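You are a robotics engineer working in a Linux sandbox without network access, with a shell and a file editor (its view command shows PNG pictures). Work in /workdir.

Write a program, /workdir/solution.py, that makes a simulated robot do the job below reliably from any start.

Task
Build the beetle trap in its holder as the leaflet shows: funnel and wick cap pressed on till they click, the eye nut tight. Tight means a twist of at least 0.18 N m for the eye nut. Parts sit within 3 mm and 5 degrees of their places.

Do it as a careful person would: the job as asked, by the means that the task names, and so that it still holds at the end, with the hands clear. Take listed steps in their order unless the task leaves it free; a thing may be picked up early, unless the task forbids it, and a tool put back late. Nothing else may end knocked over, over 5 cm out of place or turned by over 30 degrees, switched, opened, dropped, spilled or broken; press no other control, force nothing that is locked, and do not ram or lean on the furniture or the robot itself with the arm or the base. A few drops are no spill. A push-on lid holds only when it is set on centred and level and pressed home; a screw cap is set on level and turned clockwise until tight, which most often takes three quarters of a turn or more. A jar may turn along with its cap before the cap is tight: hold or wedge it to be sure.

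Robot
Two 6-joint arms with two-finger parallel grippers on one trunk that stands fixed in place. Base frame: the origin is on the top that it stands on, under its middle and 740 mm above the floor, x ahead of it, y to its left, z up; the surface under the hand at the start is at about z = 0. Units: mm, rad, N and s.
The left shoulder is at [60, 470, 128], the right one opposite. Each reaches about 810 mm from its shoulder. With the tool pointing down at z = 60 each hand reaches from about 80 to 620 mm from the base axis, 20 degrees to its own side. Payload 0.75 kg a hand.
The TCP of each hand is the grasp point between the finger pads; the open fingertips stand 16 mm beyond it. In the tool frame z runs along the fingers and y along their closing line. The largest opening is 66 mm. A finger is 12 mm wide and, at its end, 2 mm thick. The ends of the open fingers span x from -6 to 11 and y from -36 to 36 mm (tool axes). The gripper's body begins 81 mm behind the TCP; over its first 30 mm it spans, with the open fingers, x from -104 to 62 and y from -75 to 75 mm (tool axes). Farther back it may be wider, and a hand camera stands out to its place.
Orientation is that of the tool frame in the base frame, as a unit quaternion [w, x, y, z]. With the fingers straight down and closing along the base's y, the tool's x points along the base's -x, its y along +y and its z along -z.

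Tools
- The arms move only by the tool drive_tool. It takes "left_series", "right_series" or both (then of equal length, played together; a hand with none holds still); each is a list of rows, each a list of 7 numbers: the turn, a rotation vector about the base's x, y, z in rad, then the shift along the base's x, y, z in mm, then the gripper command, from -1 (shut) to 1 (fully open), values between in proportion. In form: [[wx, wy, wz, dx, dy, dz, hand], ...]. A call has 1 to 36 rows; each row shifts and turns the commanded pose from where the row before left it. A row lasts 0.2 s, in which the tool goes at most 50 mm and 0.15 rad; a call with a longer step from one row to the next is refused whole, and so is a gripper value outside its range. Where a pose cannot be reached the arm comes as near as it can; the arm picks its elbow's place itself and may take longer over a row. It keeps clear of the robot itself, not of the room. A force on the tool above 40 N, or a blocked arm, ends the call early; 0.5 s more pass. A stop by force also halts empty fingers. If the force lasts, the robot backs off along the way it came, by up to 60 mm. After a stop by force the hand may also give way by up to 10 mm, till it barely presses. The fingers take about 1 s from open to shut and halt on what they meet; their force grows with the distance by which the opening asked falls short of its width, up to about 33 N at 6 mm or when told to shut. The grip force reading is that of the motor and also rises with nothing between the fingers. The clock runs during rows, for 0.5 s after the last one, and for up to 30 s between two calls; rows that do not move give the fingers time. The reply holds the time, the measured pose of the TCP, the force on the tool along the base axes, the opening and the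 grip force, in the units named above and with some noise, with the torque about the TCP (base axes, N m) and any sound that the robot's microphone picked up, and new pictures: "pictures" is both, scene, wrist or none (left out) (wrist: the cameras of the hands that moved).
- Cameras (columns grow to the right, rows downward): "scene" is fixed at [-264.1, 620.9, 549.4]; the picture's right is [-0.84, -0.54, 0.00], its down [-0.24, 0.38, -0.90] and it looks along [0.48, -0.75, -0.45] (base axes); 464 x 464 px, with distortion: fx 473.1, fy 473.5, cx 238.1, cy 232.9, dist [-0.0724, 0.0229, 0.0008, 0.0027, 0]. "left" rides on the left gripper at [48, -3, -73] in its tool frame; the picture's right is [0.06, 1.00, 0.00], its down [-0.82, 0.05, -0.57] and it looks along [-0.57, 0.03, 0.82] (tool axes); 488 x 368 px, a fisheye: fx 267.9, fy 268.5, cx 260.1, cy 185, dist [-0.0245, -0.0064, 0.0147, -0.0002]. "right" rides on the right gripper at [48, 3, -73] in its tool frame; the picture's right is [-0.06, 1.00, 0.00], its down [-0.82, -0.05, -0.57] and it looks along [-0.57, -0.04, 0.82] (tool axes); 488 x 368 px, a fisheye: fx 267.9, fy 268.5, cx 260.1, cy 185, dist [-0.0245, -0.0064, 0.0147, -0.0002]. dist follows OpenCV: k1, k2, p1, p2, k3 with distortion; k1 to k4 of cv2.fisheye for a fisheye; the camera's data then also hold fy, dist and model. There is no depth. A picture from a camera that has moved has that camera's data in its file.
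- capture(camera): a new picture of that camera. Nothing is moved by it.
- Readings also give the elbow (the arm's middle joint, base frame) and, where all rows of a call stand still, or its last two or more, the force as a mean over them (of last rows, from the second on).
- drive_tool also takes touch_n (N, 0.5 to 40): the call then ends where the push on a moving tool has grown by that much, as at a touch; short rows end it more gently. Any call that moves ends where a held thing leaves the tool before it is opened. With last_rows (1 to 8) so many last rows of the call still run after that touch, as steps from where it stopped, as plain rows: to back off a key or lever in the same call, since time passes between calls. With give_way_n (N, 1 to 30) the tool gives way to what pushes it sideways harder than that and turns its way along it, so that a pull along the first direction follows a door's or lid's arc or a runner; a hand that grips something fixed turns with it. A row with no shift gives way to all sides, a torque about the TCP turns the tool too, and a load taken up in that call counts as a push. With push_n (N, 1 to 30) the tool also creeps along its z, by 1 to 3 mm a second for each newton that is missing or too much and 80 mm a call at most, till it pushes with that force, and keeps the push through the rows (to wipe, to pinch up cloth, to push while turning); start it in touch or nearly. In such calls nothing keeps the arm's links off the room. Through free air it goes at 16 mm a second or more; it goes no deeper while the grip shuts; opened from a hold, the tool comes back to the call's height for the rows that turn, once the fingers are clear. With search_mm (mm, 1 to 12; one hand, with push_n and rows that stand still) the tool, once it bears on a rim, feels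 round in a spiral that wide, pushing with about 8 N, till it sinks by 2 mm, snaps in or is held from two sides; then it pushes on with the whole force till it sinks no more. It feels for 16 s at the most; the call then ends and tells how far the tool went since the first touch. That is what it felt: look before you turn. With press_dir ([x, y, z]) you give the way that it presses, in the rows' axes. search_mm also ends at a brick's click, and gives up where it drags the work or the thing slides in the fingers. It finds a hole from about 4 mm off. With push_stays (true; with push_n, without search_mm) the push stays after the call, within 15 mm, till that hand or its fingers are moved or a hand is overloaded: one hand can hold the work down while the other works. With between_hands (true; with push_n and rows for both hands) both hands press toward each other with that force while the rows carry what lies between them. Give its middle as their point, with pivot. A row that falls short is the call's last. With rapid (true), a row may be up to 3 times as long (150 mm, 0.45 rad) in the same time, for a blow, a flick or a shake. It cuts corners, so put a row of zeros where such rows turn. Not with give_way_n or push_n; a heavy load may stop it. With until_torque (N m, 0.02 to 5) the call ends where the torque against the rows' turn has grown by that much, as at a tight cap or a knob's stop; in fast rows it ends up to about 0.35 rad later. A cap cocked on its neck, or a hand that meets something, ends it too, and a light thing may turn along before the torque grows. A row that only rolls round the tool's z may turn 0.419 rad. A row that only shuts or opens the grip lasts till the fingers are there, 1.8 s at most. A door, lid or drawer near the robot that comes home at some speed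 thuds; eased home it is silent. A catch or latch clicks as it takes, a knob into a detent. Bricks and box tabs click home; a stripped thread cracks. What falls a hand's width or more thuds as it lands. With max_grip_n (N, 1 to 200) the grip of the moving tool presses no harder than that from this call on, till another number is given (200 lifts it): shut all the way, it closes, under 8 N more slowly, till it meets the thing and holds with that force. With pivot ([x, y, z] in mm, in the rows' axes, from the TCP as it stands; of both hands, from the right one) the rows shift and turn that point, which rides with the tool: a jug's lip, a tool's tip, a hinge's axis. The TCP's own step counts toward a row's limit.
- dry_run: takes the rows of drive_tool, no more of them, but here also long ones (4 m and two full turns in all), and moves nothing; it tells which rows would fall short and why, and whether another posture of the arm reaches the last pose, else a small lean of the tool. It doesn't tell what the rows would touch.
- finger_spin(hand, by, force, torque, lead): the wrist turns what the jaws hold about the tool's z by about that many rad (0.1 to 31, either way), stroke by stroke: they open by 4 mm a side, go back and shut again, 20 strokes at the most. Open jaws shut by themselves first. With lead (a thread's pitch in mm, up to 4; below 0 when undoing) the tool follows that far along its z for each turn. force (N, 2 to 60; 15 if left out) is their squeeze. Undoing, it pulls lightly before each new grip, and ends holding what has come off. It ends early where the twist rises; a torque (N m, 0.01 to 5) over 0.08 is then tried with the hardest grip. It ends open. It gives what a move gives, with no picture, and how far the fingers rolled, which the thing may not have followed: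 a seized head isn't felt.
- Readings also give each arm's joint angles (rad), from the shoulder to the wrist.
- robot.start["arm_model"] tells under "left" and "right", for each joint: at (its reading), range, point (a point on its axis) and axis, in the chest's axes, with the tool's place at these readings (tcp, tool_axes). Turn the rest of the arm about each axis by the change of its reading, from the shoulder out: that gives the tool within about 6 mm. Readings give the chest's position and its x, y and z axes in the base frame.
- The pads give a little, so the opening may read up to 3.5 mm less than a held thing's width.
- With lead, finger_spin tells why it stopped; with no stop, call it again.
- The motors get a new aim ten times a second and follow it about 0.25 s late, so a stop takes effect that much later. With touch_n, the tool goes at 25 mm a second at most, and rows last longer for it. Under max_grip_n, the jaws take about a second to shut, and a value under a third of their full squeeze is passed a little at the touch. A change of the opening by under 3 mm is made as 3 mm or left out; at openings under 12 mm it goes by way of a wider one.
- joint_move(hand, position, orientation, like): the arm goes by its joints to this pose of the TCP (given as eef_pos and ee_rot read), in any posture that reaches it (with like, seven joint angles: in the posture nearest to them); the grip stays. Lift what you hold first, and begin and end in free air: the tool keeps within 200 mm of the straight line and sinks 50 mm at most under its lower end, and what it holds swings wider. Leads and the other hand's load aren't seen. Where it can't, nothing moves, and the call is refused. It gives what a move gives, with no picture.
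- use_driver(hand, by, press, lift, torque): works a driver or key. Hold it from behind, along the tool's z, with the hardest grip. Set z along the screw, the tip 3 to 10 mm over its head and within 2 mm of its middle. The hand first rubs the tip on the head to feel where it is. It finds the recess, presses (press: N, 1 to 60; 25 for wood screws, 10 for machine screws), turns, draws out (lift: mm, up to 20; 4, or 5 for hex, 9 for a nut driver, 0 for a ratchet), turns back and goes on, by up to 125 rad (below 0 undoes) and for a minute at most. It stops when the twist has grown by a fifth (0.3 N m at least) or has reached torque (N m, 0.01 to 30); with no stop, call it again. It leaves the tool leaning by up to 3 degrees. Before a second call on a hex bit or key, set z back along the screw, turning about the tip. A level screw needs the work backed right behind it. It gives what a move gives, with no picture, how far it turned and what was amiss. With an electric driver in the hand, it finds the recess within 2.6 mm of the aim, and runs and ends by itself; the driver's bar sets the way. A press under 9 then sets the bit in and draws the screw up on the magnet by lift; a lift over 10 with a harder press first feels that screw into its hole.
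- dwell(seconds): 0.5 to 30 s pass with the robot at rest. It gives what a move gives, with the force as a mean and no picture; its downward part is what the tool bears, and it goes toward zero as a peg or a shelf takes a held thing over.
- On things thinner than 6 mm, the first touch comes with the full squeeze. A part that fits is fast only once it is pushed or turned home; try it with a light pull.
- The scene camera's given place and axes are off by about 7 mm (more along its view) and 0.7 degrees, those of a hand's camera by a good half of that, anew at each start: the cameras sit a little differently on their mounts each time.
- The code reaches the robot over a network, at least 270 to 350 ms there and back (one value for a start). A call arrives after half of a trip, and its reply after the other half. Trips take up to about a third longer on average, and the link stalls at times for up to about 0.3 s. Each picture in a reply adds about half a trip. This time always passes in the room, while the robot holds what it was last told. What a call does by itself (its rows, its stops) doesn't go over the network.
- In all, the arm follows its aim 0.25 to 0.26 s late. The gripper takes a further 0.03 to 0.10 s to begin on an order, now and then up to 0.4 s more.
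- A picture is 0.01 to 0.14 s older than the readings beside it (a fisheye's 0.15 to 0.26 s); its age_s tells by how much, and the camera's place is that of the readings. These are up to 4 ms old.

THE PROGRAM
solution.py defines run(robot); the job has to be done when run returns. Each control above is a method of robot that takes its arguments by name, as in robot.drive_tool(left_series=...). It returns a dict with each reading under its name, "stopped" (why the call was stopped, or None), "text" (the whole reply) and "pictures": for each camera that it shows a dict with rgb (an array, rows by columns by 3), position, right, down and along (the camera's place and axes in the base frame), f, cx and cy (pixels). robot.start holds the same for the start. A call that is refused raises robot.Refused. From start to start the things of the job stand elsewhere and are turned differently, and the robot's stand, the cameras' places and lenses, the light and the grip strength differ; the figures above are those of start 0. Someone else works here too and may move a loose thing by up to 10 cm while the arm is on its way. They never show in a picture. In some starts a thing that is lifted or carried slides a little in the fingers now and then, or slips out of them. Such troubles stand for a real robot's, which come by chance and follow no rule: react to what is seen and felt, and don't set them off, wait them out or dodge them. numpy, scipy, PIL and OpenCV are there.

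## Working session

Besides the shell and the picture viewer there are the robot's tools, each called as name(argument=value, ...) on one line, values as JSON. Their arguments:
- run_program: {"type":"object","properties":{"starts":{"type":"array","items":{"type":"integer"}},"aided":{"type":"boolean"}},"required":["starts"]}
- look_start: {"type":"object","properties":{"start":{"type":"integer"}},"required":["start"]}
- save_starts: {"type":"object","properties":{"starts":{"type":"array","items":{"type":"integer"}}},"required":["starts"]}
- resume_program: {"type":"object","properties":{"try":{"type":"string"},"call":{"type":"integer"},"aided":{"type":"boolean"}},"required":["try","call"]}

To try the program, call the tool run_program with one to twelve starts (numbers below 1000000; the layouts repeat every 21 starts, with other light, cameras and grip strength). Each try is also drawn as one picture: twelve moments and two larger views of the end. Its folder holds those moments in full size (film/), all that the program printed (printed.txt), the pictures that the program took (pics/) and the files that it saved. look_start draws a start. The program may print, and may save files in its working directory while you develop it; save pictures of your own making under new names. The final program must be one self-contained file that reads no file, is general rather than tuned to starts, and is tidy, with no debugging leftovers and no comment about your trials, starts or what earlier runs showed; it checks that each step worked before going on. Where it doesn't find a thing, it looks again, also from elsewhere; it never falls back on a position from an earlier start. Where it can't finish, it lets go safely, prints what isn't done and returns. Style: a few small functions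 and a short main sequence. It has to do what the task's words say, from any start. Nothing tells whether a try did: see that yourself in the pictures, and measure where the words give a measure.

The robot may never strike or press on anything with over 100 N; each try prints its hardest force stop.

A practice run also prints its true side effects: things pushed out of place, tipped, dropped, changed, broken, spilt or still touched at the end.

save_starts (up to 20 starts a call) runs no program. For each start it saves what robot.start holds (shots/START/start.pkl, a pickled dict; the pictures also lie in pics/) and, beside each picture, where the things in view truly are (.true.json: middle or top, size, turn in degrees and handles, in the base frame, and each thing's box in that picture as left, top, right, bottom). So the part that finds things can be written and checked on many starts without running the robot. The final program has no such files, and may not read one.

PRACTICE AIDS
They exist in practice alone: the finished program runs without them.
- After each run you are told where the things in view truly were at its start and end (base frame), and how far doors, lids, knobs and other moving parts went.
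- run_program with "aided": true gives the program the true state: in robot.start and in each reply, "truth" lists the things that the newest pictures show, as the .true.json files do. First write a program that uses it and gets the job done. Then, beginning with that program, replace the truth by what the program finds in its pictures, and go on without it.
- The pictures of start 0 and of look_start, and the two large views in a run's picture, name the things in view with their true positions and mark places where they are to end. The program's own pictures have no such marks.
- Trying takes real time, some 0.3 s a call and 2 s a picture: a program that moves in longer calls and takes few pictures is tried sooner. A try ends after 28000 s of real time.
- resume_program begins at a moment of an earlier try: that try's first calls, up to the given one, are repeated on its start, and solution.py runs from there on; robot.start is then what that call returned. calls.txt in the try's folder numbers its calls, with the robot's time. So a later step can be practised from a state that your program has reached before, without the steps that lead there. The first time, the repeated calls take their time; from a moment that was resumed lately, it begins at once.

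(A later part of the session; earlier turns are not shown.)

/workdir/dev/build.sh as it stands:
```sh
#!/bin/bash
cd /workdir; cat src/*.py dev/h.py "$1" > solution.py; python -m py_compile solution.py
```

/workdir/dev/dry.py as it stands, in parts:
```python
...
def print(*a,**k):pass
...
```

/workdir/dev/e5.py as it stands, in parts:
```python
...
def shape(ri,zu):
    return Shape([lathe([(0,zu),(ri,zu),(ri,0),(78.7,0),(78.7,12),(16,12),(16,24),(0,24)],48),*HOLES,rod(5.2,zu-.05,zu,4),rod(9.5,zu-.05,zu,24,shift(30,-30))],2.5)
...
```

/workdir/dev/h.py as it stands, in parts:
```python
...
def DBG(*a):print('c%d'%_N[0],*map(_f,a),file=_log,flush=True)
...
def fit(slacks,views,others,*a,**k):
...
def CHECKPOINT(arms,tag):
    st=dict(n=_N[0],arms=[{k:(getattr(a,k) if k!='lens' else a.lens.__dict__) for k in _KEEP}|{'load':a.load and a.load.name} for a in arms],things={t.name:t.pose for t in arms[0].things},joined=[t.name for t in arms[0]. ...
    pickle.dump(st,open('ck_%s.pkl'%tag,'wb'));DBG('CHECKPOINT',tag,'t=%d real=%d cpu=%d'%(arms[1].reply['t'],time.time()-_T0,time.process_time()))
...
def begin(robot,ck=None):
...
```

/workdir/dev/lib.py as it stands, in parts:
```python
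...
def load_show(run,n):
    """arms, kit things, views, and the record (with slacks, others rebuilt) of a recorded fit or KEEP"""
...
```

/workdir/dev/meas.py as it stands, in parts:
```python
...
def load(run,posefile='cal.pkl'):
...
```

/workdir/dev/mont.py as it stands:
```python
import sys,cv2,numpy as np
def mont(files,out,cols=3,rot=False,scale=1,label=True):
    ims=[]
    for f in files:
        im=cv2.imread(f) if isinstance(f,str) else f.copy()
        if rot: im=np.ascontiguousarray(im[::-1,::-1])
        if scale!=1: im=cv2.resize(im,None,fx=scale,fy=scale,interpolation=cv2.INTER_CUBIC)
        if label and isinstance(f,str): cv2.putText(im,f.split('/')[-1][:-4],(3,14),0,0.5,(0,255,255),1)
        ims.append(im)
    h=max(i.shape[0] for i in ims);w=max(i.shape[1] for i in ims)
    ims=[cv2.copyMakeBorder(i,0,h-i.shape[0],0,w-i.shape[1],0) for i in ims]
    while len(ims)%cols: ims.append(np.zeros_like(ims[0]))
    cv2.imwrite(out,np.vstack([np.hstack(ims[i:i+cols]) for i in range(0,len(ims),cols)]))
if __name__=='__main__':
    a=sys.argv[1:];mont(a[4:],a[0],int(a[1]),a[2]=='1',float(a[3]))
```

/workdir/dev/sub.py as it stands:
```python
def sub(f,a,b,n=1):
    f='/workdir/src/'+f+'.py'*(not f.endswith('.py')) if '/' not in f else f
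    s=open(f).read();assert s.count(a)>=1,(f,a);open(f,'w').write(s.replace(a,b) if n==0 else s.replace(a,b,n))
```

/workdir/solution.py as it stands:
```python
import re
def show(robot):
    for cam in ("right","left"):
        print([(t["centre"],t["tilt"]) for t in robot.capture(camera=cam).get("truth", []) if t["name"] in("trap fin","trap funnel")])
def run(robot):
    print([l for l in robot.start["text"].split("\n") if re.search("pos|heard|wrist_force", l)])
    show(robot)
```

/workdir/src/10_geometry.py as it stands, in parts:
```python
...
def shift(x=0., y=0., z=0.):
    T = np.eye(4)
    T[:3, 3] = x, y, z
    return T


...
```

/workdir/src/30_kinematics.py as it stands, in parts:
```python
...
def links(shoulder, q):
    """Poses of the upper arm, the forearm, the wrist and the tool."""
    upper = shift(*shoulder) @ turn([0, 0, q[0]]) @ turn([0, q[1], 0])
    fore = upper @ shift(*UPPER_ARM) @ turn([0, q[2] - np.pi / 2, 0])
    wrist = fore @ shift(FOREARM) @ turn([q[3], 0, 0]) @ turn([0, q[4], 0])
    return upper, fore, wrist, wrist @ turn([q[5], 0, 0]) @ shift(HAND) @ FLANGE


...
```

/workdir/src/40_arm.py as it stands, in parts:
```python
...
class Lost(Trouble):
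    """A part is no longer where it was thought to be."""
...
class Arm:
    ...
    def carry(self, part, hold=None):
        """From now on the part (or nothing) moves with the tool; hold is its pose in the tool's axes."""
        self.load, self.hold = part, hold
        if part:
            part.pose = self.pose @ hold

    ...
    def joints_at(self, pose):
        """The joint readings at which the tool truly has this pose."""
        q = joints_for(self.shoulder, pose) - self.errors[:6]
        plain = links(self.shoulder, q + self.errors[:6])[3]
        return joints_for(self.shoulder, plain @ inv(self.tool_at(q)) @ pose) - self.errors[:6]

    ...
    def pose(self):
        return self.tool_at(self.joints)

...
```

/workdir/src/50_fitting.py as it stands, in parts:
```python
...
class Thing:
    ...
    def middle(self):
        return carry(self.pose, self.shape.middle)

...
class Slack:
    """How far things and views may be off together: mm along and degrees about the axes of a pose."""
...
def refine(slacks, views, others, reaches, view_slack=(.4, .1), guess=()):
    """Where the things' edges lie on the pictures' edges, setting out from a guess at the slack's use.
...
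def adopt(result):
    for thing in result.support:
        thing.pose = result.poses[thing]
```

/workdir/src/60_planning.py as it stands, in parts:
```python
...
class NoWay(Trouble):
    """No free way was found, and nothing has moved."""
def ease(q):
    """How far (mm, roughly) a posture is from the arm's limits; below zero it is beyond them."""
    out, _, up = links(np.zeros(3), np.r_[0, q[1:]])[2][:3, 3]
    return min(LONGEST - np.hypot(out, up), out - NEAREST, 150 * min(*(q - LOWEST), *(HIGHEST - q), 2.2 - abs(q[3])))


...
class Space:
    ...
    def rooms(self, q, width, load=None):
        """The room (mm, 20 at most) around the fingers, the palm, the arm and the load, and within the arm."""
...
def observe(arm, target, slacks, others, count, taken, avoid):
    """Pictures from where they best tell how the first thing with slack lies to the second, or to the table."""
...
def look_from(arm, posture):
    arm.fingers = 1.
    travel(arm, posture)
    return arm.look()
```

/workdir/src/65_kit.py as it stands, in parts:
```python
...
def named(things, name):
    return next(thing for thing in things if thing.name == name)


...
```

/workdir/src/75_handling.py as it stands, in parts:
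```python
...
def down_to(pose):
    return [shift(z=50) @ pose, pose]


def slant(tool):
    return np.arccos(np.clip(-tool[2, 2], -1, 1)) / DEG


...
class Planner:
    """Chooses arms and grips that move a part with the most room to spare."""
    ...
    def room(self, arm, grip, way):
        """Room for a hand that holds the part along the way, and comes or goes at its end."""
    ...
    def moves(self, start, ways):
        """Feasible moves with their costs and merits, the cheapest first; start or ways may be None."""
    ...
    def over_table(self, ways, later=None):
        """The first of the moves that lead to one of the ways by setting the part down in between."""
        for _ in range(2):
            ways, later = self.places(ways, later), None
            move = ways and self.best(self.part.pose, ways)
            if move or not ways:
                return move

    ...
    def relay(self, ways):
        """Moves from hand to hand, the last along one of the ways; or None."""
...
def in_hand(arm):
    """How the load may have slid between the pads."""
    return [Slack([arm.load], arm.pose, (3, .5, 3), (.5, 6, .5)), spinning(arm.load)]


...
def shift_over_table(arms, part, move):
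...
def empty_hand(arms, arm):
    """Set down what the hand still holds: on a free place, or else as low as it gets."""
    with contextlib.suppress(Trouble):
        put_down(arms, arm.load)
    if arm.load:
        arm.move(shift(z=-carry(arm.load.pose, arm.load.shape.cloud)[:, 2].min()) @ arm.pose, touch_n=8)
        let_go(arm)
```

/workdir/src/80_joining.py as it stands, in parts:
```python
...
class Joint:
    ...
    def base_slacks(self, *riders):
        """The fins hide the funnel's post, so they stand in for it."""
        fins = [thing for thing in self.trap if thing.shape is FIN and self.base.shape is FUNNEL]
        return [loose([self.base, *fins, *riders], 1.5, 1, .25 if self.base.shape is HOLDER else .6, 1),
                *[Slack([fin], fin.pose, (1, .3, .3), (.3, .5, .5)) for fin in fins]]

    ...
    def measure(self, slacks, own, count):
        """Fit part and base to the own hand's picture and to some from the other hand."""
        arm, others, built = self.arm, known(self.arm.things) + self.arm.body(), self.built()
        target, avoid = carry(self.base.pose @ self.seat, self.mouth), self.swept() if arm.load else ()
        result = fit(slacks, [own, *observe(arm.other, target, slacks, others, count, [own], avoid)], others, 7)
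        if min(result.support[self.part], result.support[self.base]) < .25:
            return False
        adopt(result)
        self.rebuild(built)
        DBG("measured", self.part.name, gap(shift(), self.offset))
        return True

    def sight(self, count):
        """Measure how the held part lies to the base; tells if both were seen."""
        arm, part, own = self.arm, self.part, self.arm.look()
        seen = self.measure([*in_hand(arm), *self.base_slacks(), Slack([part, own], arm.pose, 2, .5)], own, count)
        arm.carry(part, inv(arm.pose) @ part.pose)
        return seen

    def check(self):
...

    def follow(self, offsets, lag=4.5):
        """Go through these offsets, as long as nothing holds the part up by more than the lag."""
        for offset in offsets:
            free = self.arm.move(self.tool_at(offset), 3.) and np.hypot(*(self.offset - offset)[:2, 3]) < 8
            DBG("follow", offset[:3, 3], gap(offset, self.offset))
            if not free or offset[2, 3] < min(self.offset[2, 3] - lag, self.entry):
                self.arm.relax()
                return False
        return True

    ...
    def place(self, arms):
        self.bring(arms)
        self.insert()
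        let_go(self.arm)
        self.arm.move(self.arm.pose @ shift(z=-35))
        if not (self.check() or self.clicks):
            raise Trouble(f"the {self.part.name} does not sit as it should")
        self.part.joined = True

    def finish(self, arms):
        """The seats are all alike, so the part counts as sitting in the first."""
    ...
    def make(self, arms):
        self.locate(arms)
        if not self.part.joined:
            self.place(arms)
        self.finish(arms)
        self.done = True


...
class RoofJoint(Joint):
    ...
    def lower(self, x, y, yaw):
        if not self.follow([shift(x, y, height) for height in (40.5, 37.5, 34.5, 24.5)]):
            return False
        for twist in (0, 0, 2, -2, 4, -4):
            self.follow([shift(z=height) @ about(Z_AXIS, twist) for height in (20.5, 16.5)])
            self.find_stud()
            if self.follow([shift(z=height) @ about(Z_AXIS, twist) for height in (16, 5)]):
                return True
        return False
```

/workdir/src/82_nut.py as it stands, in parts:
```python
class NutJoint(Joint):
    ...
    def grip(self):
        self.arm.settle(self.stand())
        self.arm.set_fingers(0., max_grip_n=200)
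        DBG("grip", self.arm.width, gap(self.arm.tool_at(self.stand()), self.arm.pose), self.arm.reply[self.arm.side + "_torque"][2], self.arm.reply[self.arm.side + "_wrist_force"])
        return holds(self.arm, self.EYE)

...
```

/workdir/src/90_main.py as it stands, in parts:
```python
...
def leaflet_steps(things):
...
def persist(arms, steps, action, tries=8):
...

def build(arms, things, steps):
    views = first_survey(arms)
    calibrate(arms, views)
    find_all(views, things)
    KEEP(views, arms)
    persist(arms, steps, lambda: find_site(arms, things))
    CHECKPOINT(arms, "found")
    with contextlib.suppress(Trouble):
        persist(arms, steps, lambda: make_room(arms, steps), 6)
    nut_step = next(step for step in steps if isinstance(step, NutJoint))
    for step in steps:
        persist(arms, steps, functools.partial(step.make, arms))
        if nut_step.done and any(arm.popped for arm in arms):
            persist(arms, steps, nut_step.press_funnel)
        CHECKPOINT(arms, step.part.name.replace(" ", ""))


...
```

```bash
cd /workdir; cat src/50_fitting.py | sed -n '/^def refine/,$p'; sed -n '/choosing where to look/,$p' src/60_planning.py; python - <<'E'
import glob,re,numpy as np,collections
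S=collections.defaultdict(list)
for f in sorted(glob.glob('runs/0[4-7]*_start*/dbg.txt')):
    for l in open(f):
        m=re.match(r'c\d+ #\d+ (sight|check) (fin \d|roof) ([\d ]+) \[',l)
        if m:
            v=list(map(int,m[3].split()))
            for k,x in enumerate(v[2:]):S[m[1],m[2],k+1].append(x)
for k in sorted(S):print(k,len(S[k]),sorted(S[k])[:10],np.median(S[k]))
E
```

```text
def refine(slacks, views, others, reaches, view_slack=(.4, .1), guess=()):
    """Where the things' edges lie on the pictures' edges, setting out from a guess at the slack's use.

    support is the share of each thing's edges that was found; the score also counts the slack that was used.
    """
    things = things_in(slacks)
    homes = {member: member.pose for member in [*things, *views]}
    slacks = slacks + [Slack([view], view.pose, *view_slack) for view in views]
    used = np.r_[guess, np.zeros(6 * len(slacks) - len(guess))]
    for reach in reaches:
        use_slack(homes, slacks, used)
        blocks, counts = [], {thing: np.array([0., 5.]) for thing in things}
        for view in views:
            for thing, uv, normals, share, J in edges_of(view, slacks, others):
                offsets, clear = find_edges(view, thing.colour, uv, normals, reach)
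                blocks.append((offsets, clear * share, J))
                counts[thing] += (clear * share) @ np.exp(-offsets ** 2 / 1.5), share.sum()
        if not blocks:
            break
        offsets, weights, J = (np.concatenate(column) for column in zip(*blocks))
        step = np.zeros(len(used))
        for width in np.array([1, .7, .5, .35, .3]) * reach:
            weighted = J.T * (weights / (1 + ((offsets - J @ step) / width) ** 2) ** 2)
            step = np.linalg.solve(weighted @ J + np.eye(len(used)), weighted @ offsets - used)
        used = used + step
    use_slack(homes, slacks, used)
    result = Fit(sum(.4 * (found - .3 * sought) for found, sought in counts.values()) - used @ used / 2,
                 {thing: found / sought for thing, (found, sought) in counts.items()},
                 {member: member.pose for member in homes})
    use_slack(homes, [], [])
    return result


def use_slack(homes, slacks, used):
    for member, home in homes.items():
        member.pose = home
    for slack, own in zip(slacks, np.reshape(used, (-1, 6))):
        slack.apply(own)


def guesses(slacks, views, tries):
    """Ways for the first thing to be off, ever farther: at random, and step by step where it swings freely."""
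    first = things_in(slacks)[0]
    sizes = np.concatenate([s.sizes * (first in s.members and not set(views) & set(s.members)) for s in slacks])
    swings = np.eye(len(sizes))[(np.arange(len(sizes)) % 6 > 2) & (sizes > 5 * DEG)]
    for attempt in range(tries):
        guess = (sizes > 0) * RANDOM.normal(size=len(sizes)) * min(.4 * attempt, 3)
        yield guess
        yield from .3 * guess + np.r_[swings, -swings] * .8 * (attempt + 1)


def fit(slacks, views, others, tries=4, enough=.62, view_slack=(1.2, .25)):
    """The best of several refinements, the first of them from where the things are thought to be."""
    best = refine(slacks, views, others, (4, 3, 3, 2, 2), view_slack)
    for guess in guesses(slacks, views, tries):
        trial = refine(slacks, views, others, (12, 9, 7, 5, 4, 3, 2, 2), view_slack, guess)
        best = max(best, trial, key=lambda f: f.score)
        if best.support[things_in(slacks)[0]] > enough:
            break
    return best


def adopt(result):
    for thing in result.support:
        thing.pose = result.poses[thing]
# ---------------------------------------------------------------- choosing where to look from

def viewpoints(arm, target, distances, avoid=(), rises=(5, 25, 45, 70)):
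    """Places around the target from which the arm can look at it, with the fingers open."""
    space, camera = Space(arm, extra=avoid), shift(*-arm.camera_in_tool()[:3, 3])
    hands, now = arm.other.body(), arm.joints
    for rise, distance in itertools.product(rises, distances):
        for heading in np.arange(RANDOM.uniform(0, 15), 360, 15 / np.cos(rise * DEG)):
            way = carry(about(Z_AXIS, heading) @ about(Y_AXIS, -rise), X_AXIS)
            tools = [frame(Z_AXIS, -way, target + way * distance) @ about(Z_AXIS, roll) @ about(Y_AXIS, 20) @ camera
                     for roll in range(0, 360, 45)]
            postures = [q for q in (joints_for(arm.shoulder, tool) - arm.errors[:6] for tool in tools)
                        if ease(q) > 12]
            postures = sorted(postures, key=lambda q: effort(now, q) + 150 * abs(q[3]))[:4]
            q = next((q for q in postures if space.clearance(q, OPEN) > 16), None)
            if q is not None:
                yield Viewpoint(arm, q, OPEN, hands)


def worth(view, slacks, others):
    """How much the view would tell about each way to be off: its information matrix."""
    unsure = slacks + [Slack([view], view.pose, 1.2, .25)]
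    total = np.eye(6 * len(unsure)) + sum(J.T * share * .1 @ J for *_, share, J in edges_of(view, unsure, others))
    return np.linalg.inv(np.linalg.inv(total)[:-6, :-6]) - np.eye(6 * len(slacks))


def observe(arm, target, slacks, others, count, taken, avoid):
    """Pictures from where they best tell how the first thing with slack lies to the second, or to the table."""
    part, base = (things_in(slacks) + [None])[:2]
    points = np.repeat(carry(part.pose, part.shape.core), 3, 0)
    directions = np.tile(np.eye(3), (len(part.shape.core), 1))
    G = np.hstack([((part in s.members) - (base in s.members)) * s.slopes(points, directions) for s in slacks])
    told = np.eye(6 * len(slacks)) + sum(worth(view, slacks, others) for view in taken)
    places = list(viewpoints(arm, target, (130, 190), avoid))
    if len(places) < 6:
        places += viewpoints(arm, target, (160, 220, 260), avoid)
    offers, views = {place: worth(place, slacks, others) for place in places}, []
    while offers and len(views) < count:
        now = arm.joints
        place = min(offers, key=lambda p: np.log(np.trace(np.linalg.solve(told + offers[p], G.T @ G)))
                    + effort(now, p.joints) / 3000 + sum(200 / (50 + effort(v.joints, p.joints)) / 4 for v in views))
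        offer = offers.pop(place)
        with contextlib.suppress(NoWay):
            views.append(look_from(arm, place.joints))
            told += offer
    return views


def look_from(arm, posture):
    arm.fingers = 1.
    travel(arm, posture)
    return arm.look()
('check', 'fin 2', 1) 72 [49, 54, 55, 57, 60, 61, 62, 62, 63, 63] 73.5
('check', 'fin 3', 1) 72 [49, 55, 55, 56, 56, 56, 57, 58, 59, 59] 81.5
('check', 'fin 3', 2) 72 [59, 61, 62, 62, 62, 63, 64, 64, 64, 65] 72.0
('check', 'fin 4', 1) 71 [53, 54, 55, 55, 56, 57, 57, 58, 59, 60] 72.0
('check', 'fin 4', 2) 71 [54, 56, 56, 58, 58, 59, 60, 60, 61, 61] 73.0
('check', 'fin 4', 3) 71 [28, 59, 66, 67, 68, 70, 70, 71, 71, 71] 78.0
('check', 'roof', 1) 71 [0, 0, 0, 0, 0, 0, 0, 0, 0, 0] 33.0
('check', 'roof', 2) 71 [15, 35, 45, 47, 50, 50, 53, 56, 57, 59] 72.0
('check', 'roof', 3) 71 [0, 0, 0, 0, 0, 0, 0, 0, 0, 0] 41.0
('check', 'roof', 4) 71 [0, 0, 0, 0, 0, 0, 0, 0, 0, 0] 0.0
('sight', 'fin 2', 1) 80 [50, 52, 56, 57, 60, 62, 63, 65, 65, 67] 75.0
('sight', 'fin 3', 1) 75 [0, 0, 0, 1, 14, 27, 27, 31, 31, 33] 75.0
('sight', 'fin 3', 2) 75 [59, 59, 60, 61, 65, 66, 66, 66, 66, 66] 72.0
('sight', 'fin 4', 1) 75 [45, 52, 53, 58, 60, 61, 61, 62, 62, 62] 71.0
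('sight', 'fin 4', 2) 75 [60, 64, 64, 64, 65, 65, 65, 66, 67, 67] 77.0
('sight', 'fin 4', 3) 75 [24, 55, 64, 66, 69, 71, 71, 71, 72, 73] 80.0
('sight', 'roof', 1) 94 [0, 0, 0, 0, 0, 0, 0, 35, 43, 43] 68.5
('sight', 'roof', 2) 94 [46, 49, 51, 54, 54, 54, 55, 55, 55, 56] 66.0
('sight', 'roof', 3) 94 [0, 0, 5, 9, 22, 30, 36, 51, 59, 60] 70.0
('sight', 'roof', 4) 94 [0, 0, 0, 0, 0, 0, 0, 0, 0, 0] 61.5
```

```bash
cd /workdir; cat dev/sh.py; sed -n '1,/^def refine/p' src/50_fitting.py; grep -n "Fit(\|\.done\|\.lost\|def lost" -r src
```

```text
import sys,glob,cv2,numpy as np
# sh.py RUN n1 n2 ... [cN columns] [sN tile size] : stack show pictures
run=sys.argv[1];ims=[];cols=4;size=400
for a in sys.argv[2:]:
    if a.startswith('c'):cols=int(a[1:]);continue
    if a.startswith('s'):size=int(a[1:]);continue
    if '_' in a:run=a;continue
    f=glob.glob(f'/workdir/runs/{run}/show_{int(a):03d}_*.jpg')
    if not f:print('no',a);continue
    im=cv2.imread(f[0]);ims+=[im[:,k:k+480] for k in range(0,im.shape[1],480)]
while len(ims)%cols:ims.append(0*ims[0])
ims=[cv2.resize(i,(size,size),interpolation=cv2.INTER_AREA) for i in ims]
cv2.imwrite('/workdir/m.png',np.vstack([np.hstack(ims[i:i+cols]) for i in range(0,len(ims),cols)]))


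# ---------------------------------------------------------------- fitting shapes to pictures

GLOSSY = "brown"


class Thing:
    """Something on the table, or a piece of the robot.

    sure: the merit that proves a find; joined: it is part of the trap by now; slot: where it is in the rack;
    twin: a thing that it may be taken for.
    """

    def __init__(self, name, shape, colour=None, pose=None, sure=.45):
        self.name, self.shape, self.colour, self.pose, self.sure = name, shape, colour, pose, sure
        self.joined, self.last_pose, self.slot, self.twin = False, None, None, None

    @property
    def middle(self):
        return carry(self.pose, self.shape.middle)

    @property
    def lost(self):
        return self.pose is None and self.last_pose is not None

    def hides(self, eye, points):
        local = inv(self.pose)
        return self.shape.hides(carry(local, eye), carry(local, points))


def sample(image, uv):
    return cv2.remap(image, uv.astype(np.float32), None, cv2.INTER_LINEAR, borderMode=cv2.BORDER_REPLICATE)


def seen_edges(view, thing, others):
    """The thing's edge samples in plain sight: points, pixels, outward normals there, and shares."""
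    eye, shape, R = view.pose[:3, 3], thing.shape, thing.pose[:3, :3]
    k = shape.outline(carry(inv(thing.pose), eye))
    points = carry(thing.pose, shape.points[k])
    free = view.shows(view.pixels(points)) & (np.linalg.norm(points - eye, axis=1) > 45)
    for other in others:
        if other is not thing and free.any():
            free[free] = ~other.hides(eye, points[free])
    k, points = k[free], points[free]
    uv = view.pixels(points)
    normals = unit(view.pixels(points + .1 * shape.tangents[k] @ R.T) - uv)[:, ::-1] * [1, -1]
    outward = view.pixels(points + .1 * shape.sides[k].sum(1) @ R.T) - uv
    return points, uv, normals * np.where((normals * outward).sum(1) < 0, -1, 1)[:, None], shape.share[k]


def find_edges(view, colour, uv, normals, reach):
    """Offset of the likeliest edge along each normal, and how clear it is."""
    s = np.arange(-reach - 1, reach + 1.1, .5)
    across = uv[:, None] + normals[:, None] * s[:, None]
    along = (normals[:, ::-1] * [1, -1])[:, None]
    profile = sum(sample(view.tones(), across + along * a) for a in (-1, 0, 1)) / 3
    slope = np.linalg.norm(profile[:, 2:] - profile[:, :-2], axis=2)
    before, here, after = slope[:, :-2], slope[:, 1:-1], slope[:, 2:]
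    within = across[:, 2:-2] - 1.7 * normals[:, None]
    inside = colour == GLOSSY or np.maximum(sample(view.likeness(colour), within),
                                            .6 * sample(view.bleached(colour), within))
    clear = np.clip((here - .12) / .45, 0, 1) * (here >= before) * (here >= after) * (.25 + .75 * inside)
    best = np.arange(len(uv)), (clear * np.exp(-1.4 * (s[2:-2] / reach) ** 2)).argmax(1)
    fine = .25 * (before - after)[best] / np.minimum((before + after - 2 * here)[best], -1e-6)
    return s[2:-2][best[1]] + np.clip(fine, -.5, .5), clear[best]


class Slack:
    """How far things and views may be off together: mm along and degrees about the axes of a pose."""

    def __init__(self, members, axes, shifts, turns):
        self.members, self.axes = members, axes
        self.sizes = np.r_[np.broadcast_to(shifts, 3), np.broadcast_to(turns, 3) * DEG]

    def slopes(self, points, directions):
        """How far the points go along the directions for each of the six ways to be off."""
        R = self.axes[:3, :3]
        return np.c_[directions @ R, np.cross(points - self.axes[:3, 3], directions) @ R] * self.sizes

    def apply(self, step):
        for member in self.members:
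            member.pose = self.axes @ nudge(shift(), step * self.sizes) @ inv(self.axes) @ member.pose


def loose(things, across, up, tilt, yaw):
    return Slack(things, shift(*things[0].middle), (across, across, up), (tilt, tilt, yaw))


def things_in(slacks):
    return list(dict.fromkeys(m for slack in slacks for m in slack.members if isinstance(m, Thing)))


def edges_of(view, slacks, others):
    """For each thing that has slack: its edges in the view, and how they shift as the slack is used."""
    things = things_in(slacks)
    for thing in things:
        points, uv, normals, share = seen_edges(view, thing, dict.fromkeys([*things, *others, *view.hands]))
        if len(points):
            g = np.array([((view.pixels(points + .01 * d) - uv) * normals).sum(1) * 100 for d in np.eye(3)]).T
            J = [((thing in s.members) - (view in s.members)) * s.slopes(points, g) for s in slacks]
            yield thing, uv, normals, share, np.hstack(J)


Fit = collections.namedtuple("Fit", "score support poses")


def refine(slacks, views, others, reaches, view_slack=(.4, .1), guess=()):
src/50_fitting.py:24:    def lost(self):
src/50_fitting.py:134:    result = Fit(sum(.4 * (found - .3 * sought) for found, sought in counts.values()) - used @ used / 2,
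src/80_joining.py:15:        self.arm, self.seat, self.mouth, self.done = None, seats[0], mouth or (0, 0, entry), False
src/80_joining.py:171:        self.done = True
src/60_planning.py:41:        heights = [min(lowest, np.ptp(thing.shape.points[:, 2])) for thing in arm.things if thing.lost]
src/70_finding.py:155:    for arm in arms if part.lost else ():
src/70_finding.py:162:    if part.lost:
src/90_main.py:59:        if step.part.lost:
src/90_main.py:66:            if attempt > 1 or any(step.part.lost for step in steps):
src/90_main.py:87:        if nut_step.done and any(arm.popped for arm in arms):
src/90_main.py:106:    missing = [step.part.name for step in steps if not step.done]
```

```bash
cd /workdir/dev; export OMP_NUM_THREADS=1 OPENBLAS_NUM_THREADS=1; python - <<'E'
from sub import sub
sub('50_fitting','"score support poses"','"score support sought poses"')
sub('50_fitting','''                 {member: member.pose for member in homes})''','''                 {thing: sought for thing, (_, sought) in counts.items()}, {member: member.pose for member in homes})''')
sub('50_fitting',"support is the share of each thing's edges that was found;","support is the share of each thing's sought edges that was found;")
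E
grep -l "show_%03d" *.py; grep -h -A14 "^def load_show\|^def unpack" *.py | head -40
```

```text
h.py
def load_show(run,n):
    """arms, kit things, views, and the record (with slacks, others rebuilt) of a recorded fit or KEEP"""
    d=pickle.load(open(f'/workdir/runs/{run}/show_{n:03d}.pkl','rb'))
    f=f'/workdir/runs/{run}/start.pkl'
    r=FakeRobot(pickle.load(open(f if os.path.exists(f) else '/workdir/data/s0/start.pkl','rb')));arms,things=set_up(r)
    ck=glob.glob(f'/workdir/runs/{run}/ck_*.pkl')
    if ck and not os.path.exists(f):
        for a,x in zip(arms,pickle.load(open(ck[0],'rb'))['arms']):a.lens.__dict__=x['lens'];a.mount=x['mount']
    def T(t):
        name,shape,colour,pose=t
        for k in things:
            if k.name==name and k.pose is None or k.name==name and not isinstance(k,Part):k.pose=pose;return k
        return Thing(name,eval(shape) if shape else None,colour,pose)
    al=[T(t) for t in d['things']]
    for a in arms:
```

```bash
cd /workdir/dev; export OMP_NUM_THREADS=1 OPENBLAS_NUM_THREADS=1; grep -A32 "^def load_show" lib.py | tail -17; cat > w1.py <<'E'
from lib import *
import re
out=collections.defaultdict(list)
for f in sorted(glob.glob('/workdir/runs/0[4-7]*_start*/dbg.txt')):
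    for l in open(f):
        m=re.match(r'c\d+ #(\d+) (sight|check) (fin \d|roof) ([\d ]+) \[',l)
        if m and min(list(map(int,m[4].split()))[2:]+[99])<48 and (m[2],m[3][:3])!=('sight','fin'):
            run=f.split('/')[-2]
            try:arms,things,views,d=load_show(run,int(m[1]))
            except FileNotFoundError:continue
            for t,p in d['result'].items():t.pose=p
            r=refine(d['slacks'],views,d['others'],(2,2))
            for t in list(r.support)[2:]:
                if r.support[t]<.48 and r.sought[t]>12:out[m[2],m[3][:3]].append((round(r.sought[t]),round(100*r.support[t]),run[:3]+run[9:],int(m[1]),t.name[-1]))
for k,v in out.items():print(k,sorted(v)[::-1][:25])
E
timeout 500 python w1.py
```

```text
    views=[]
    for v in d['views']:
        a=arms[v['side']=='right']
        V=View(a,dict(r.start['pictures'][a.side],rgb=v['rgb']),[Thing(t[0],eval(t[1]),None,t[3]) for t in v['hands']]);V.pose=v['pose'];V.joints=v['joints'];V.masked=v['masked'];views.append(V)
    mem=[*al,*views];d['all']=al
    if 'slacks' in d:
        S=[]
        for m,axes,sizes in d['slacks']:
            k=Slack([mem[i] for i in m],axes,0,0);k.sizes=sizes;S.append(k)
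        d['slacks']=S;d['others']=[al[i] for i in d['others']];d['result']={mem[i]:p for i,p in d['result'].items()}
    return arms,things,views,d
def build_to(things,last):
    """nominal poses of the trap up to and including the named part"""
    N=lambda k:named(things,k);H=N('holder').pose;H=min((H@Q for Q in QUARTERS),key=lambda T:-T[0,0]);F=H@shift(z=74.5);R=F@about(Z_AXIS,-90)@shift(z=160.5)
    for n,p in [('jar',H@shift(z=8)),('strainer',H@shift(z=11)),('funnel',F),*[(f'fin {k+1}',F@QUARTERS[k]@shift(39,0,42.5)) for k in range(4)],('roof',R),('nut',R@shift(z=24)),('vial',R@shift(30,-30,-29)),('cap',R@shift(30,-30,21))]:
        N(n).pose=p;N(n).joined=True
        if n==last:break
('check', 'roo') [(44, 45, '071160', 28, '1'), (39, 46, '049145', 28, '3'), (39, 44, '05077', 30, '1'), (39, 36, '04154', 30, '1'), (29, 34, '05071', 29, '3'), (28, 9, '071162', 30, '3'), (26, 36, '046144', 29, '2'), (23, 45, '071220', 31, '4'), (22, 44, '04960', 28, '3'), (22, 42, '046118', 33, '3'), (22, 24, '046129', 29, '1'), (21, 41, '04967', 31, '1'), (21, 21, '046102', 28, '3'), (20, 40, '05072', 32, '3'), (19, 41, '0631053', 33, '3'), (19, 36, '04966', 31, '4'), (19, 29, '04136', 38, '3'), (18, 38, '048105', 36, '4'), (18, 31, '071213', 31, '4'), (18, 22, '048122', 30, '3'), (18, 15, '048145', 45, '2'), (17, 38, '05276', 6, '1'), (17, 29, '063129', 41, '3'), (16, 21, '063101', 34, '4'), (16, 21, '04843', 30, '3')]
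('sight', 'roo') [(175, 10, '071162', 29, '3'), (105, 44, '05073', 30, '1'), (64, 46, '04634', 30, '2'), (43, 45, '04149', 32, '1'), (29, 21, '046144', 28, '4'), (20, 43, '04634', 42, '4'), (16, 31, '04634', 44, '3')]
('check', 'fin') [(314, 33, '071162', 27, '3')]
```

```bash
cd /workdir/dev; python - <<'E'
from sub import sub
sub('80_joining','''        self.arm, self.seat, self.mouth, self.done = None, seats[0], mouth or (0, 0, entry), False
''','''        self.seat, self.mouth = seats[0], mouth or (0, 0, entry)
        self.arm, self.seen, self.finished = None, None, False

    @property
    def done(self):
        return self.finished and self.part.joined
''')
sub('80_joining','''        result = fit(slacks, [own, *observe(arm.other, target, slacks, others, count, [own], avoid)], others, 7)
        if min(result.support[self.part], result.support[self.base]) < .25:
            return False
        adopt(result)
''','''        self.seen = fit(slacks, [own, *observe(arm.other, target, slacks, others, count, [own], avoid)], others, 7)
        if min(self.seen.support[self.part], self.seen.support[self.base]) < .25:
            return False
        adopt(self.seen)
''')
sub('80_joining','''        seen = self.measure([*in_hand(arm), *self.base_slacks(), Slack([part, own], arm.pose, 2, .5)], own, count)
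        arm.carry(part, inv(arm.pose) @ part.pose)
        return seen
''','''        shown = self.measure([*in_hand(arm), *self.base_slacks(), Slack([part, own], arm.pose, 2, .5)], own, count)
        arm.carry(part, inv(arm.pose) @ part.pose)
        return shown
''')
sub('80_joining','''    def follow(self''','''    def count_fins(self):
        """A fin that the last measurement should have shown, but did not, has to be found and fitted again."""
        for thing, sought in self.seen.sought.items():
            if thing.shape is FIN and thing.joined and sought * (.4 - self.seen.support[thing]) > 12:
                thing.joined = False
                raise Lost(thing, "has left its seat")

    def follow(self''')
sub('80_joining','''        self.part.joined = True
''','''        self.part.joined = True
        self.count_fins()
''')
sub('80_joining','self.done = True','self.finished = True')
sub('80_joining','''        if not self.follow([shift(x, y, height) for height in (40.5''','''        self.count_fins()
        if not self.follow([shift(x, y, height) for height in (40.5''')
sub('60_planning','''def look_from(arm, posture):
''','''def look_from(arm, posture):
    if arm.load:
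        raise NoWay(f"the {arm.side} hand is full")
''')
sub('90_main','''def build(arms''','''def catch_up(arms, steps):
    """Do those of the steps that are not done, or no longer are; for a fin, the roof has to be laid aside."""
    roof = named(arms[0].things, "roof")
    for step in steps:
        if step.done:
            continue
        if step.part.shape is FIN and roof.middle[2] > 100:
            roof.joined = False
            shift_over_table(arms, roof, Planner(arms, roof).over_table(None))
        step.make(arms)
        CHECKPOINT(arms, step.part.name.replace(" ", ""))


def assemble(arms, steps):
    nut_step = next(step for step in steps if step.part.shape is NUT)
    for count in range(1, len(steps) + 1):
        persist(arms, steps, functools.partial(catch_up, arms, steps[:count]))
        if nut_step.done and any(arm.popped for arm in arms):
            persist(arms, steps, nut_step.press_funnel)


def build(arms''')
s=open('../src/90_main.py').read()
a=s.index('    nut_step = next(step for step in steps if isinstance');b=s.index('\n\ndef run')
open('../src/90_main.py','w').write(s[:a]+'    assemble(arms, steps)\n'+s[b:])
E
cat > res5.py <<'E'
def run(robot):
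    try:
        arms,things=begin(robot,open('/workdir/dev/ck.txt').read().split()[0]);steps=leaflet_steps(things)
        for s in steps:s.finished=s.part.joined
        assemble(arms,steps)
    except Exception:DBG(traceback.format_exc())
E
echo 071_start162/ck_fin4.pkl > ck.txt; cd ..; dev/build.sh dev/res5.py; sed -n '/^def catch_up/,$p' src/90_main.py | tail -32 | head -14; sed -n 36,75p src/60_planning.py
```

```text
        if nut_step.done and any(arm.popped for arm in arms):
            persist(arms, steps, nut_step.press_funnel)


def build(arms, things, steps):
    views = first_survey(arms)
    calibrate(arms, views)
    find_all(views, things)
    KEEP(views, arms)
    persist(arms, steps, lambda: find_site(arms, things))
    CHECKPOINT(arms, "found")
    with contextlib.suppress(Trouble):
        persist(arms, steps, lambda: make_room(arms, steps), 6)
    assemble(arms, steps)
class Space:
    """What an arm has to keep clear of. A lost part may stand anywhere, so the hand does not sink to its height."""

    def __init__(self, arm, without=(), alone=False, extra=()):
        lowest = carry(arm.pose, hand_points(round(arm.width))[0])[:, 2].min() - 20
        heights = [min(lowest, np.ptp(thing.shape.points[:, 2])) for thing in arm.things if thing.lost]
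        self.arm, self.floor = arm, max([0., *heights])
        things = [t for t in arm.things if t.pose is not None and t not in without and t is not arm.load]
        things += [*extra, *([] if alone else arm.other.body())]
        self.tree = cKDTree(np.concatenate([carry(t.pose, t.shape.cloud) for t in things]))

    def around(self, points, spare=0.):
        distance = self.tree.query(points, distance_upper_bound=32)[0]
        return min(20., (np.minimum(distance, points[:, 2] + 2 - self.floor) - spare).min())

    def rooms(self, q, width, load=None):
        """The room (mm, 20 at most) around the fingers, the palm, the arm and the load, and within the arm."""
        upper, fore = links(self.arm.shoulder, q + self.arm.errors[:6])[:2]
        tool, (hand, spare), n = self.arm.tool_at(q), hand_points(round(width)), len(PALM.cloud)
        hand, palm = carry(tool, hand), carry(inv(fore) @ tool, PALM.cloud[PALM.cloud[:, 2] > -141])
        return np.array([self.around(hand[n:], spare[n:]), self.around(hand[:n], spare[:n]),
                         self.around(np.r_[carry(upper, UPPER_LINK.cloud), carry(fore, FORE_LINK.cloud)], 10.),
                         20. if load is None else self.around(carry(tool, load)), off_foot(q, width),
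                         np.linalg.norm(palm - np.clip(palm * X_AXIS, 0, 260), axis=1).min() - 30])

    def clearance(self, q, width):
        return self.rooms(q, width).min()

    def room(self, stops):
        """The least of ease and clearance over several poses of the tool, each with its opening."""
        postures = [self.arm.joints_at(pose) for pose, _ in stops]
        room = min(ease(q) + 3 for q in postures)
        if any(effort(a, b) > 600 for a, b in itertools.pairwise(postures)):
            return -1.
        for q, (_, width) in zip(postures, stops):
            if room > 0:
                room = min(room, self.clearance(q, width))
        return room
```

resume_program(try="071_start162", call=339, aided=true)

```text
start 162: the program ran to its end; ended at 2149 s after 365 calls; force stops 0; side effects: none; picture: runs/075_start162/film.png
truly, at the start (base frame, mm): catch jar middle [76.0, -230.0, 38.0], turned 14.0 degrees; drain strainer middle [125.0, -136.0, 29.0], turned -12.0 degrees; trap fin middle [308.0, 210.0, 70.0], turned 31.0 degrees; trap fin middle [331.0, 172.0, 70.0], turned 31.0 degrees; trap fin middle [354.0, 133.0, 70.0], turned 31.0 degrees; trap fin middle [377.0, 94.0, 70.0], turned 31.0 degrees; trap roof middle [486.0, -572.0, 12.0], turned -100.0 degrees; lure vial middle [159.0, 52.0, 30.0], turned -122.0 degrees; trap funnel middle [309.0, -358.0, 77.0], turned 167.0 degrees; eye nut middle [239.0, -221.0, 8.0], turned -128.0 degrees; wick cap middle [354.0, -579.0, 10.0], turned 126.0 degrees; fin rack middle [322.0, 140.0, 22.0], turned -59.0 degrees
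truly, at the end (base frame, mm): catch jar middle [290.0, -139.0, 46.0], turned 0.0 degrees; drain strainer middle [290.0, -139.0, 41.0], turned 90.0 degrees; trap fin middle [289.0, -179.0, 179.0], turned -90.0 degrees; trap fin middle [178.0, -35.0, 2.0], turned -69.0 degrees; trap fin middle [291.0, -100.0, 179.0], turned 89.0 degrees; trap fin middle [330.0, -140.0, 179.0], turned 0.0 degrees; trap roof middle [446.0, -397.0, 12.0], turned -69.0 degrees; lure vial middle [159.0, 52.0, 30.0], turned -122.0 degrees; trap funnel middle [290.0, -139.0, 174.0], turned -91.0 degrees; eye nut middle [437.0, -55.0, 9.0], turned -152.0 degrees; wick cap middle [354.0, -579.0, 10.0], turned 126.0 degrees; fin rack middle [322.0, 140.0, 22.0], turned -59.0 degrees
the fin 3 has left its seat; trying again
the fin 3 is not to be got at; trying again
the fin 3 is not to be got at; trying again
the fin 3 is not to be got at; trying again
the fin 3 is not to be got at; trying again
the fin 3 is not to be got at; trying again
the fin 3 is not to be got at; trying again
the fin 3 is not to be got at
```

```bash
cd /workdir; d=$(ls -dt runs/*_start162 | head -1); grep -vE "settle|follow|twist|find_eye| eye |grip [0-9]|relaxed|take " $d/dbg.txt | cut -c1-125 | head -70
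```

```text
c339 moves roof ('right', 10)
c343 #1 recheck roof 73 [0.5 0.6 -0.1 -0.3 0.3 0.0] E<1 1 -0 t0 y-1> 0s
c348 grip roof 31.00 32.00 28.40
c357 #2 sight roof 76 63 83 65 6 66 [-0.8 -0.9 0.1 -0.1 -0.6 -0.3] E<2 -1 -1 t-0 y-1> E<3 -1 -2 t0 y0> 1s
c357 measured roof [-0.9 -1.5 42.3 0.5 -0.7 1.1]
c357 TROUBLE the fin 3 has left its seat
c384 KEEP 3
c384 #4 shows_at fin 3 23 [4.6 7.6 -1.0 0.6 0.4 -0.7] E<-33 -32 -2 t1 y-1> 0s
c384 #5 shows_at fin 3 19 [2.7 5.0 -1.3 0.5 0.2 3.0] E<-34 -35 -2 t1 y3> 0s
c384 #6 shows_at fin 3 6 [0.6 -7.1 -0.1 1.2 -1.6 -1.4] E<89 186 -110 t2 y30> 0s
c384 #7 shows_at fin 3 6 [-3.2 -0.7 -0.1 -0.4 0.7 -0.7] E<175 166 67 t-90 y0> 0s
c384 #8 shows_at fin 3 6 [-1.4 -0.7 -0.1 -0.0 0.1 1.0] E<154 205 67 t-90 y0> 0s
c384 #9 shows_at fin 3 8 [-2.1 -1.6 -0.2 -0.0 -0.4 -0.1] E<131 242 66 t-89 y0> 0s
c384 find fin 3 0.65 [123.7 -56.5 0.9] 90.03
c384 over table roof right [446.9 -398.1 0.0]
c386 #10 watch_hold roof 68 [0.3 1.0 -0.0 -0.1 0.1 0.9] E<1 1 0 t0 y-0> 0s
c389 set down [0.6 1.3 0.2 -0.0 -0.1 0.3]
c391 TROUBLE the fin 3 is not to be got at
c447 KEEP 11
c447 #12 shows_at fin 3 87 [0.0 -0.3 -0.8 -0.3 0.1 -0.0] E<4 1 -2 t0 y0> 0s
c447 TROUBLE the fin 3 is not to be got at
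c498 KEEP 13
c498 #14 shows_at fin 3 87 [-0.0 -0.1 -0.1 0.0 -0.1 -0.0] E<4 1 -2 t0 y0> 0s
c498 TROUBLE the fin 3 is not to be got at
c549 KEEP 15
c549 #16 shows_at fin 3 87 [0.0 0.0 0.1 0.2 0.1 0.0] E<4 1 -2 t0 y0> 0s
c549 TROUBLE the fin 3 is not to be got at
c601 KEEP 17
c601 #18 shows_at fin 3 88 [0.0 0.0 -0.4 -0.2 -0.0 0.0] E<4 1 -2 t0 y0> 0s
c601 TROUBLE the fin 3 is not to be got at
c652 KEEP 19
c652 #20 shows_at fin 3 87 [0.1 -0.0 0.2 -0.1 0.1 0.0] E<4 1 -2 t0 y0> 0s
c652 TROUBLE the fin 3 is not to be got at
c704 KEEP 21
c704 #22 shows_at fin 3 87 [-0.2 0.1 -0.1 -0.0 -0.1 -0.0] E<3 1 -2 t0 y0> 0s
c704 TROUBLE the fin 3 is not to be got at
c704 Traceback (most recent call last):
  File "solution.py", line 2293, in run
    assemble(arms,steps)
    ~~~~~~~~^^^^^^^^^^^^
  File "solution.py", line 2142, in assemble
    persist(arms, steps, functools.partial(catch_up, arms, steps[:count]))
    ~~~~~~~^^^^^^^^^^^^^^^^^^^^^^^^^^^^^^^^^^^^^^^^^^^^^^^^^^^^^^^^^^^^^^^
  File "solution.py", line 2123, in persist
    raise Trouble("giving up")
<run_path>.Trouble: giving up
```

```bash
cd /workdir/dev; export OMP_NUM_THREADS=1 OPENBLAS_NUM_THREADS=1; cat > w2.py <<'E'
from lib import *
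arms,things,views,d=load_show('075_start162',12)
for t,p in d['result'].items():t.pose=p
fin=named(things,'fin 3');print(fin.pose)
for a in arms:a.read=links(a.shoulder,PARKED)[3]
step=leaflet_steps(things)[5];P=Planner(arms,fin)
print([t.name for t in things if t.pose is None])
for a in arms:
    for g in fin.grips:
        if g.width>50 and slant(fin.pose@g.pose)<30:
            q=a.joints_at(fin.pose@g.pose);print(a.side,P.room(a,g,down_to(fin.pose)),q/DEG,ease(q),P.spaces[a].rooms(q,66))
print([(m.arm.side,round(slant(m.way[-1]@m.grip.pose))) for *_,m in P.moves(None,step.ways)])
t=time.time();print(P.relay(step.ways) is not None,time.time()-t)
E
python w2.py
```

```text
[[  0.36  -0.     0.93 123.7 ]
 [ -0.93  -0.01   0.36 -56.77]
 [  0.    -1.    -0.     0.3 ]
 [  0.     0.     0.     1.  ]]
[]
left 0.5247990736434005 [-81.19  40.35  69.33   0.06  71.78  77.75] 66.40752767049514 [  0.52  20.    20.    20.   166.39  44.03]
left 0.5372146265627915 [ -80.54   40.1    69.81    0.05   71.56 -101.6 ] 67.63519776325893 [  0.54  20.    20.    20.   165.44  44.32]
right 0.5277407925601292 [  80.16   24.73   97.21   -1.15   59.01 -123.58] 112.2620887358115 [  0.53  20.    20.    20.   124.99  50.55]
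right 0.5402300805368299 [79.48 25.24 96.35 -1.16 59.37 55.75] 110.91780875325358 [  0.54  20.    20.    20.   127.88  49.99]
[('right', 5), ('right', 5), ('right', 5), ('right', 5), ('right', 5), ('right', 5), ('right', 5), ('right', 5), ('right', 5), ('right', 5), ('right', 5), ('right', 15), ('right', 15), ('right', 15), ('right', 15), ('right', 15), ('right', 15), ('right', 15), ('right', 15), ('right', 15), ('right', 15), ('right', 15), ('right', 15), ('right', 15), ('right', 25), ('right', 25), ('right', 25), ('right', 25), ('right', 25), ('right', 25), ('right', 25), ('right', 25), ('right', 25), ('right', 25), ('right', 25), ('right', 25), ('right', 25), ('right', 35), ('right', 35), ('right', 35), ('right', 35), ('right', 35), ('right', 35), ('right', 35), ('right', 35), ('right', 35), ('right', 35), ('right', 35), ('right', 45), ('right', 45), ('right', 45), ('right', 45), ('right', 45), ('right', 45), ('right', 45), ('right', 45), ('right', 45), ('right', 45), ('right', 45), ('right', 55), ('right', 55), ('right', 55), ('right', 55), ('right', 55), ('right', 55), ('right', 55), ('right', 55), ('right', 55), ('right', 55), ('right', 65), ('right', 65), ('right', 65), ('right', 65), ('right', 65), ('right', 65), ('right', 65), ('right', 65), ('right', 65), ('right', 65), ('right', 65), ('right', 75), ('right', 75), ('right', 75), ('right', 75), ('right', 75), ('right', 75), ('right', 75), ('right', 75), ('right', 75), ('right', 75), ('right', 75), ('right', 85), ('right', 85), ('right', 85), ('right', 85), ('right', 85), ('right', 85), ('right', 85), ('right', 85), ('right', 85), ('right', 85), ('right', 85), ('right', 95), ('right', 95), ('right', 95), ('right', 95), ('right', 95), ('right', 95), ('right', 95), ('right', 95), ('right', 95), ('right', 95), ('right',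 95)]
False 1.126725435256958
```

```bash
cd /workdir/dev; export OMP_NUM_THREADS=1 OPENBLAS_NUM_THREADS=1; grep -n "Space(" ../src/*.py | cut -c1-150; python - <<'E'
from sub import sub
sub('50_fitting','''    @property
    def lost''','''    @property
    def bottom(self):
        return carry(self.pose, self.shape.points)[:, 2].min()

    @property
    def lost''')
sub('60_planning','''max([0., *heights])''','''max([0., *heights]) + min([0., *[thing.bottom for thing in without]])''')
sub('75_handling','shift(z=-carry(arm.load.pose, arm.load.shape.cloud)[:, 2].min())','shift(z=-arm.load.bottom)')
sub('90_main','roof.middle[2] > 100','roof.bottom > 100')
E
sed -i 's/^print(\[(m.arm.*//' w2.py; python w2.py | tail -5; cd ..; dev/build.sh dev/res5.py
```

```text
../src/60_planning.py:90:        self.arm, self.start, self.end, self.space, self.room = arm, arm.joints, end, Space(arm), 16.
../src/60_planning.py:163:    space, camera = Space(arm, extra=avoid), shift(*-arm.camera_in_tool()[:3, 3])
../src/70_finding.py:36:            if Space(arm).clearance(posture, OPEN) > 18:
../src/75_handling.py:35:        self.spaces = {arm: Space(arm, [part], alone=True) for arm in arms}
../src/75_handling.py:265:        space = Space(arm)
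left 2.3255461215635584 [-81.19  40.35  69.33   0.06  71.78  77.75] 66.40752767049514 [  2.33  20.    20.    20.   166.39  44.03]
left 2.3379616744829494 [ -80.54   40.1    69.81    0.05   71.56 -101.6 ] 67.63519776325893 [  2.34  20.    20.    20.   165.44  44.32]
right 2.328487840480287 [  80.16   24.73   97.21   -1.15   59.01 -123.58] 112.2620887358115 [  2.33  20.    20.    20.   124.99  50.55]
right 2.340977128456988 [79.48 25.24 96.35 -1.16 59.37 55.75] 110.91780875325358 [  2.34  20.    20.    20.   127.88  49.99]
True 4.023002862930298
```

resume_program(try="071_start162", call=339, aided=true)

```text
start 162: the program ran to its end; ended at 2174 s after 371 calls; force stops 0; side effects: none; picture: runs/076_start162/film.png
truly, at the start (base frame, mm): catch jar middle [76.0, -230.0, 38.0], turned 14.0 degrees; drain strainer middle [125.0, -136.0, 29.0], turned -12.0 degrees; trap fin middle [308.0, 210.0, 70.0], turned 31.0 degrees; trap fin middle [331.0, 172.0, 70.0], turned 31.0 degrees; trap fin middle [354.0, 133.0, 70.0], turned 31.0 degrees; trap fin middle [377.0, 94.0, 70.0], turned 31.0 degrees; trap roof middle [486.0, -572.0, 12.0], turned -100.0 degrees; lure vial middle [159.0, 52.0, 30.0], turned -122.0 degrees; trap funnel middle [309.0, -358.0, 77.0], turned 167.0 degrees; eye nut middle [239.0, -221.0, 8.0], turned -128.0 degrees; wick cap middle [354.0, -579.0, 10.0], turned 126.0 degrees; fin rack middle [322.0, 140.0, 22.0], turned -59.0 degrees
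truly, at the end (base frame, mm): catch jar middle [290.0, -140.0, 46.0], turned -1.0 degrees; trap fin middle [251.0, -139.0, 179.0], turned 178.0 degrees; trap fin middle [291.0, -100.0, 179.0], turned 89.0 degrees; trap roof middle [291.0, -140.0, 247.0], turned -92.0 degrees; lure vial middle [260.0, -170.0, 237.0], turned -55.0 degrees; trap funnel middle [290.0, -140.0, 174.0], turned -91.0 degrees; eye nut middle [290.0, -140.0, 284.0], turned -35.0 degrees; wick cap middle [260.0, -170.0, 267.0], turned -13.0 degrees; fin rack middle [322.0, 140.0, 22.0], turned -59.0 degrees
the fin 3 has left its seat; trying again
the nut is not where it was; trying again
```

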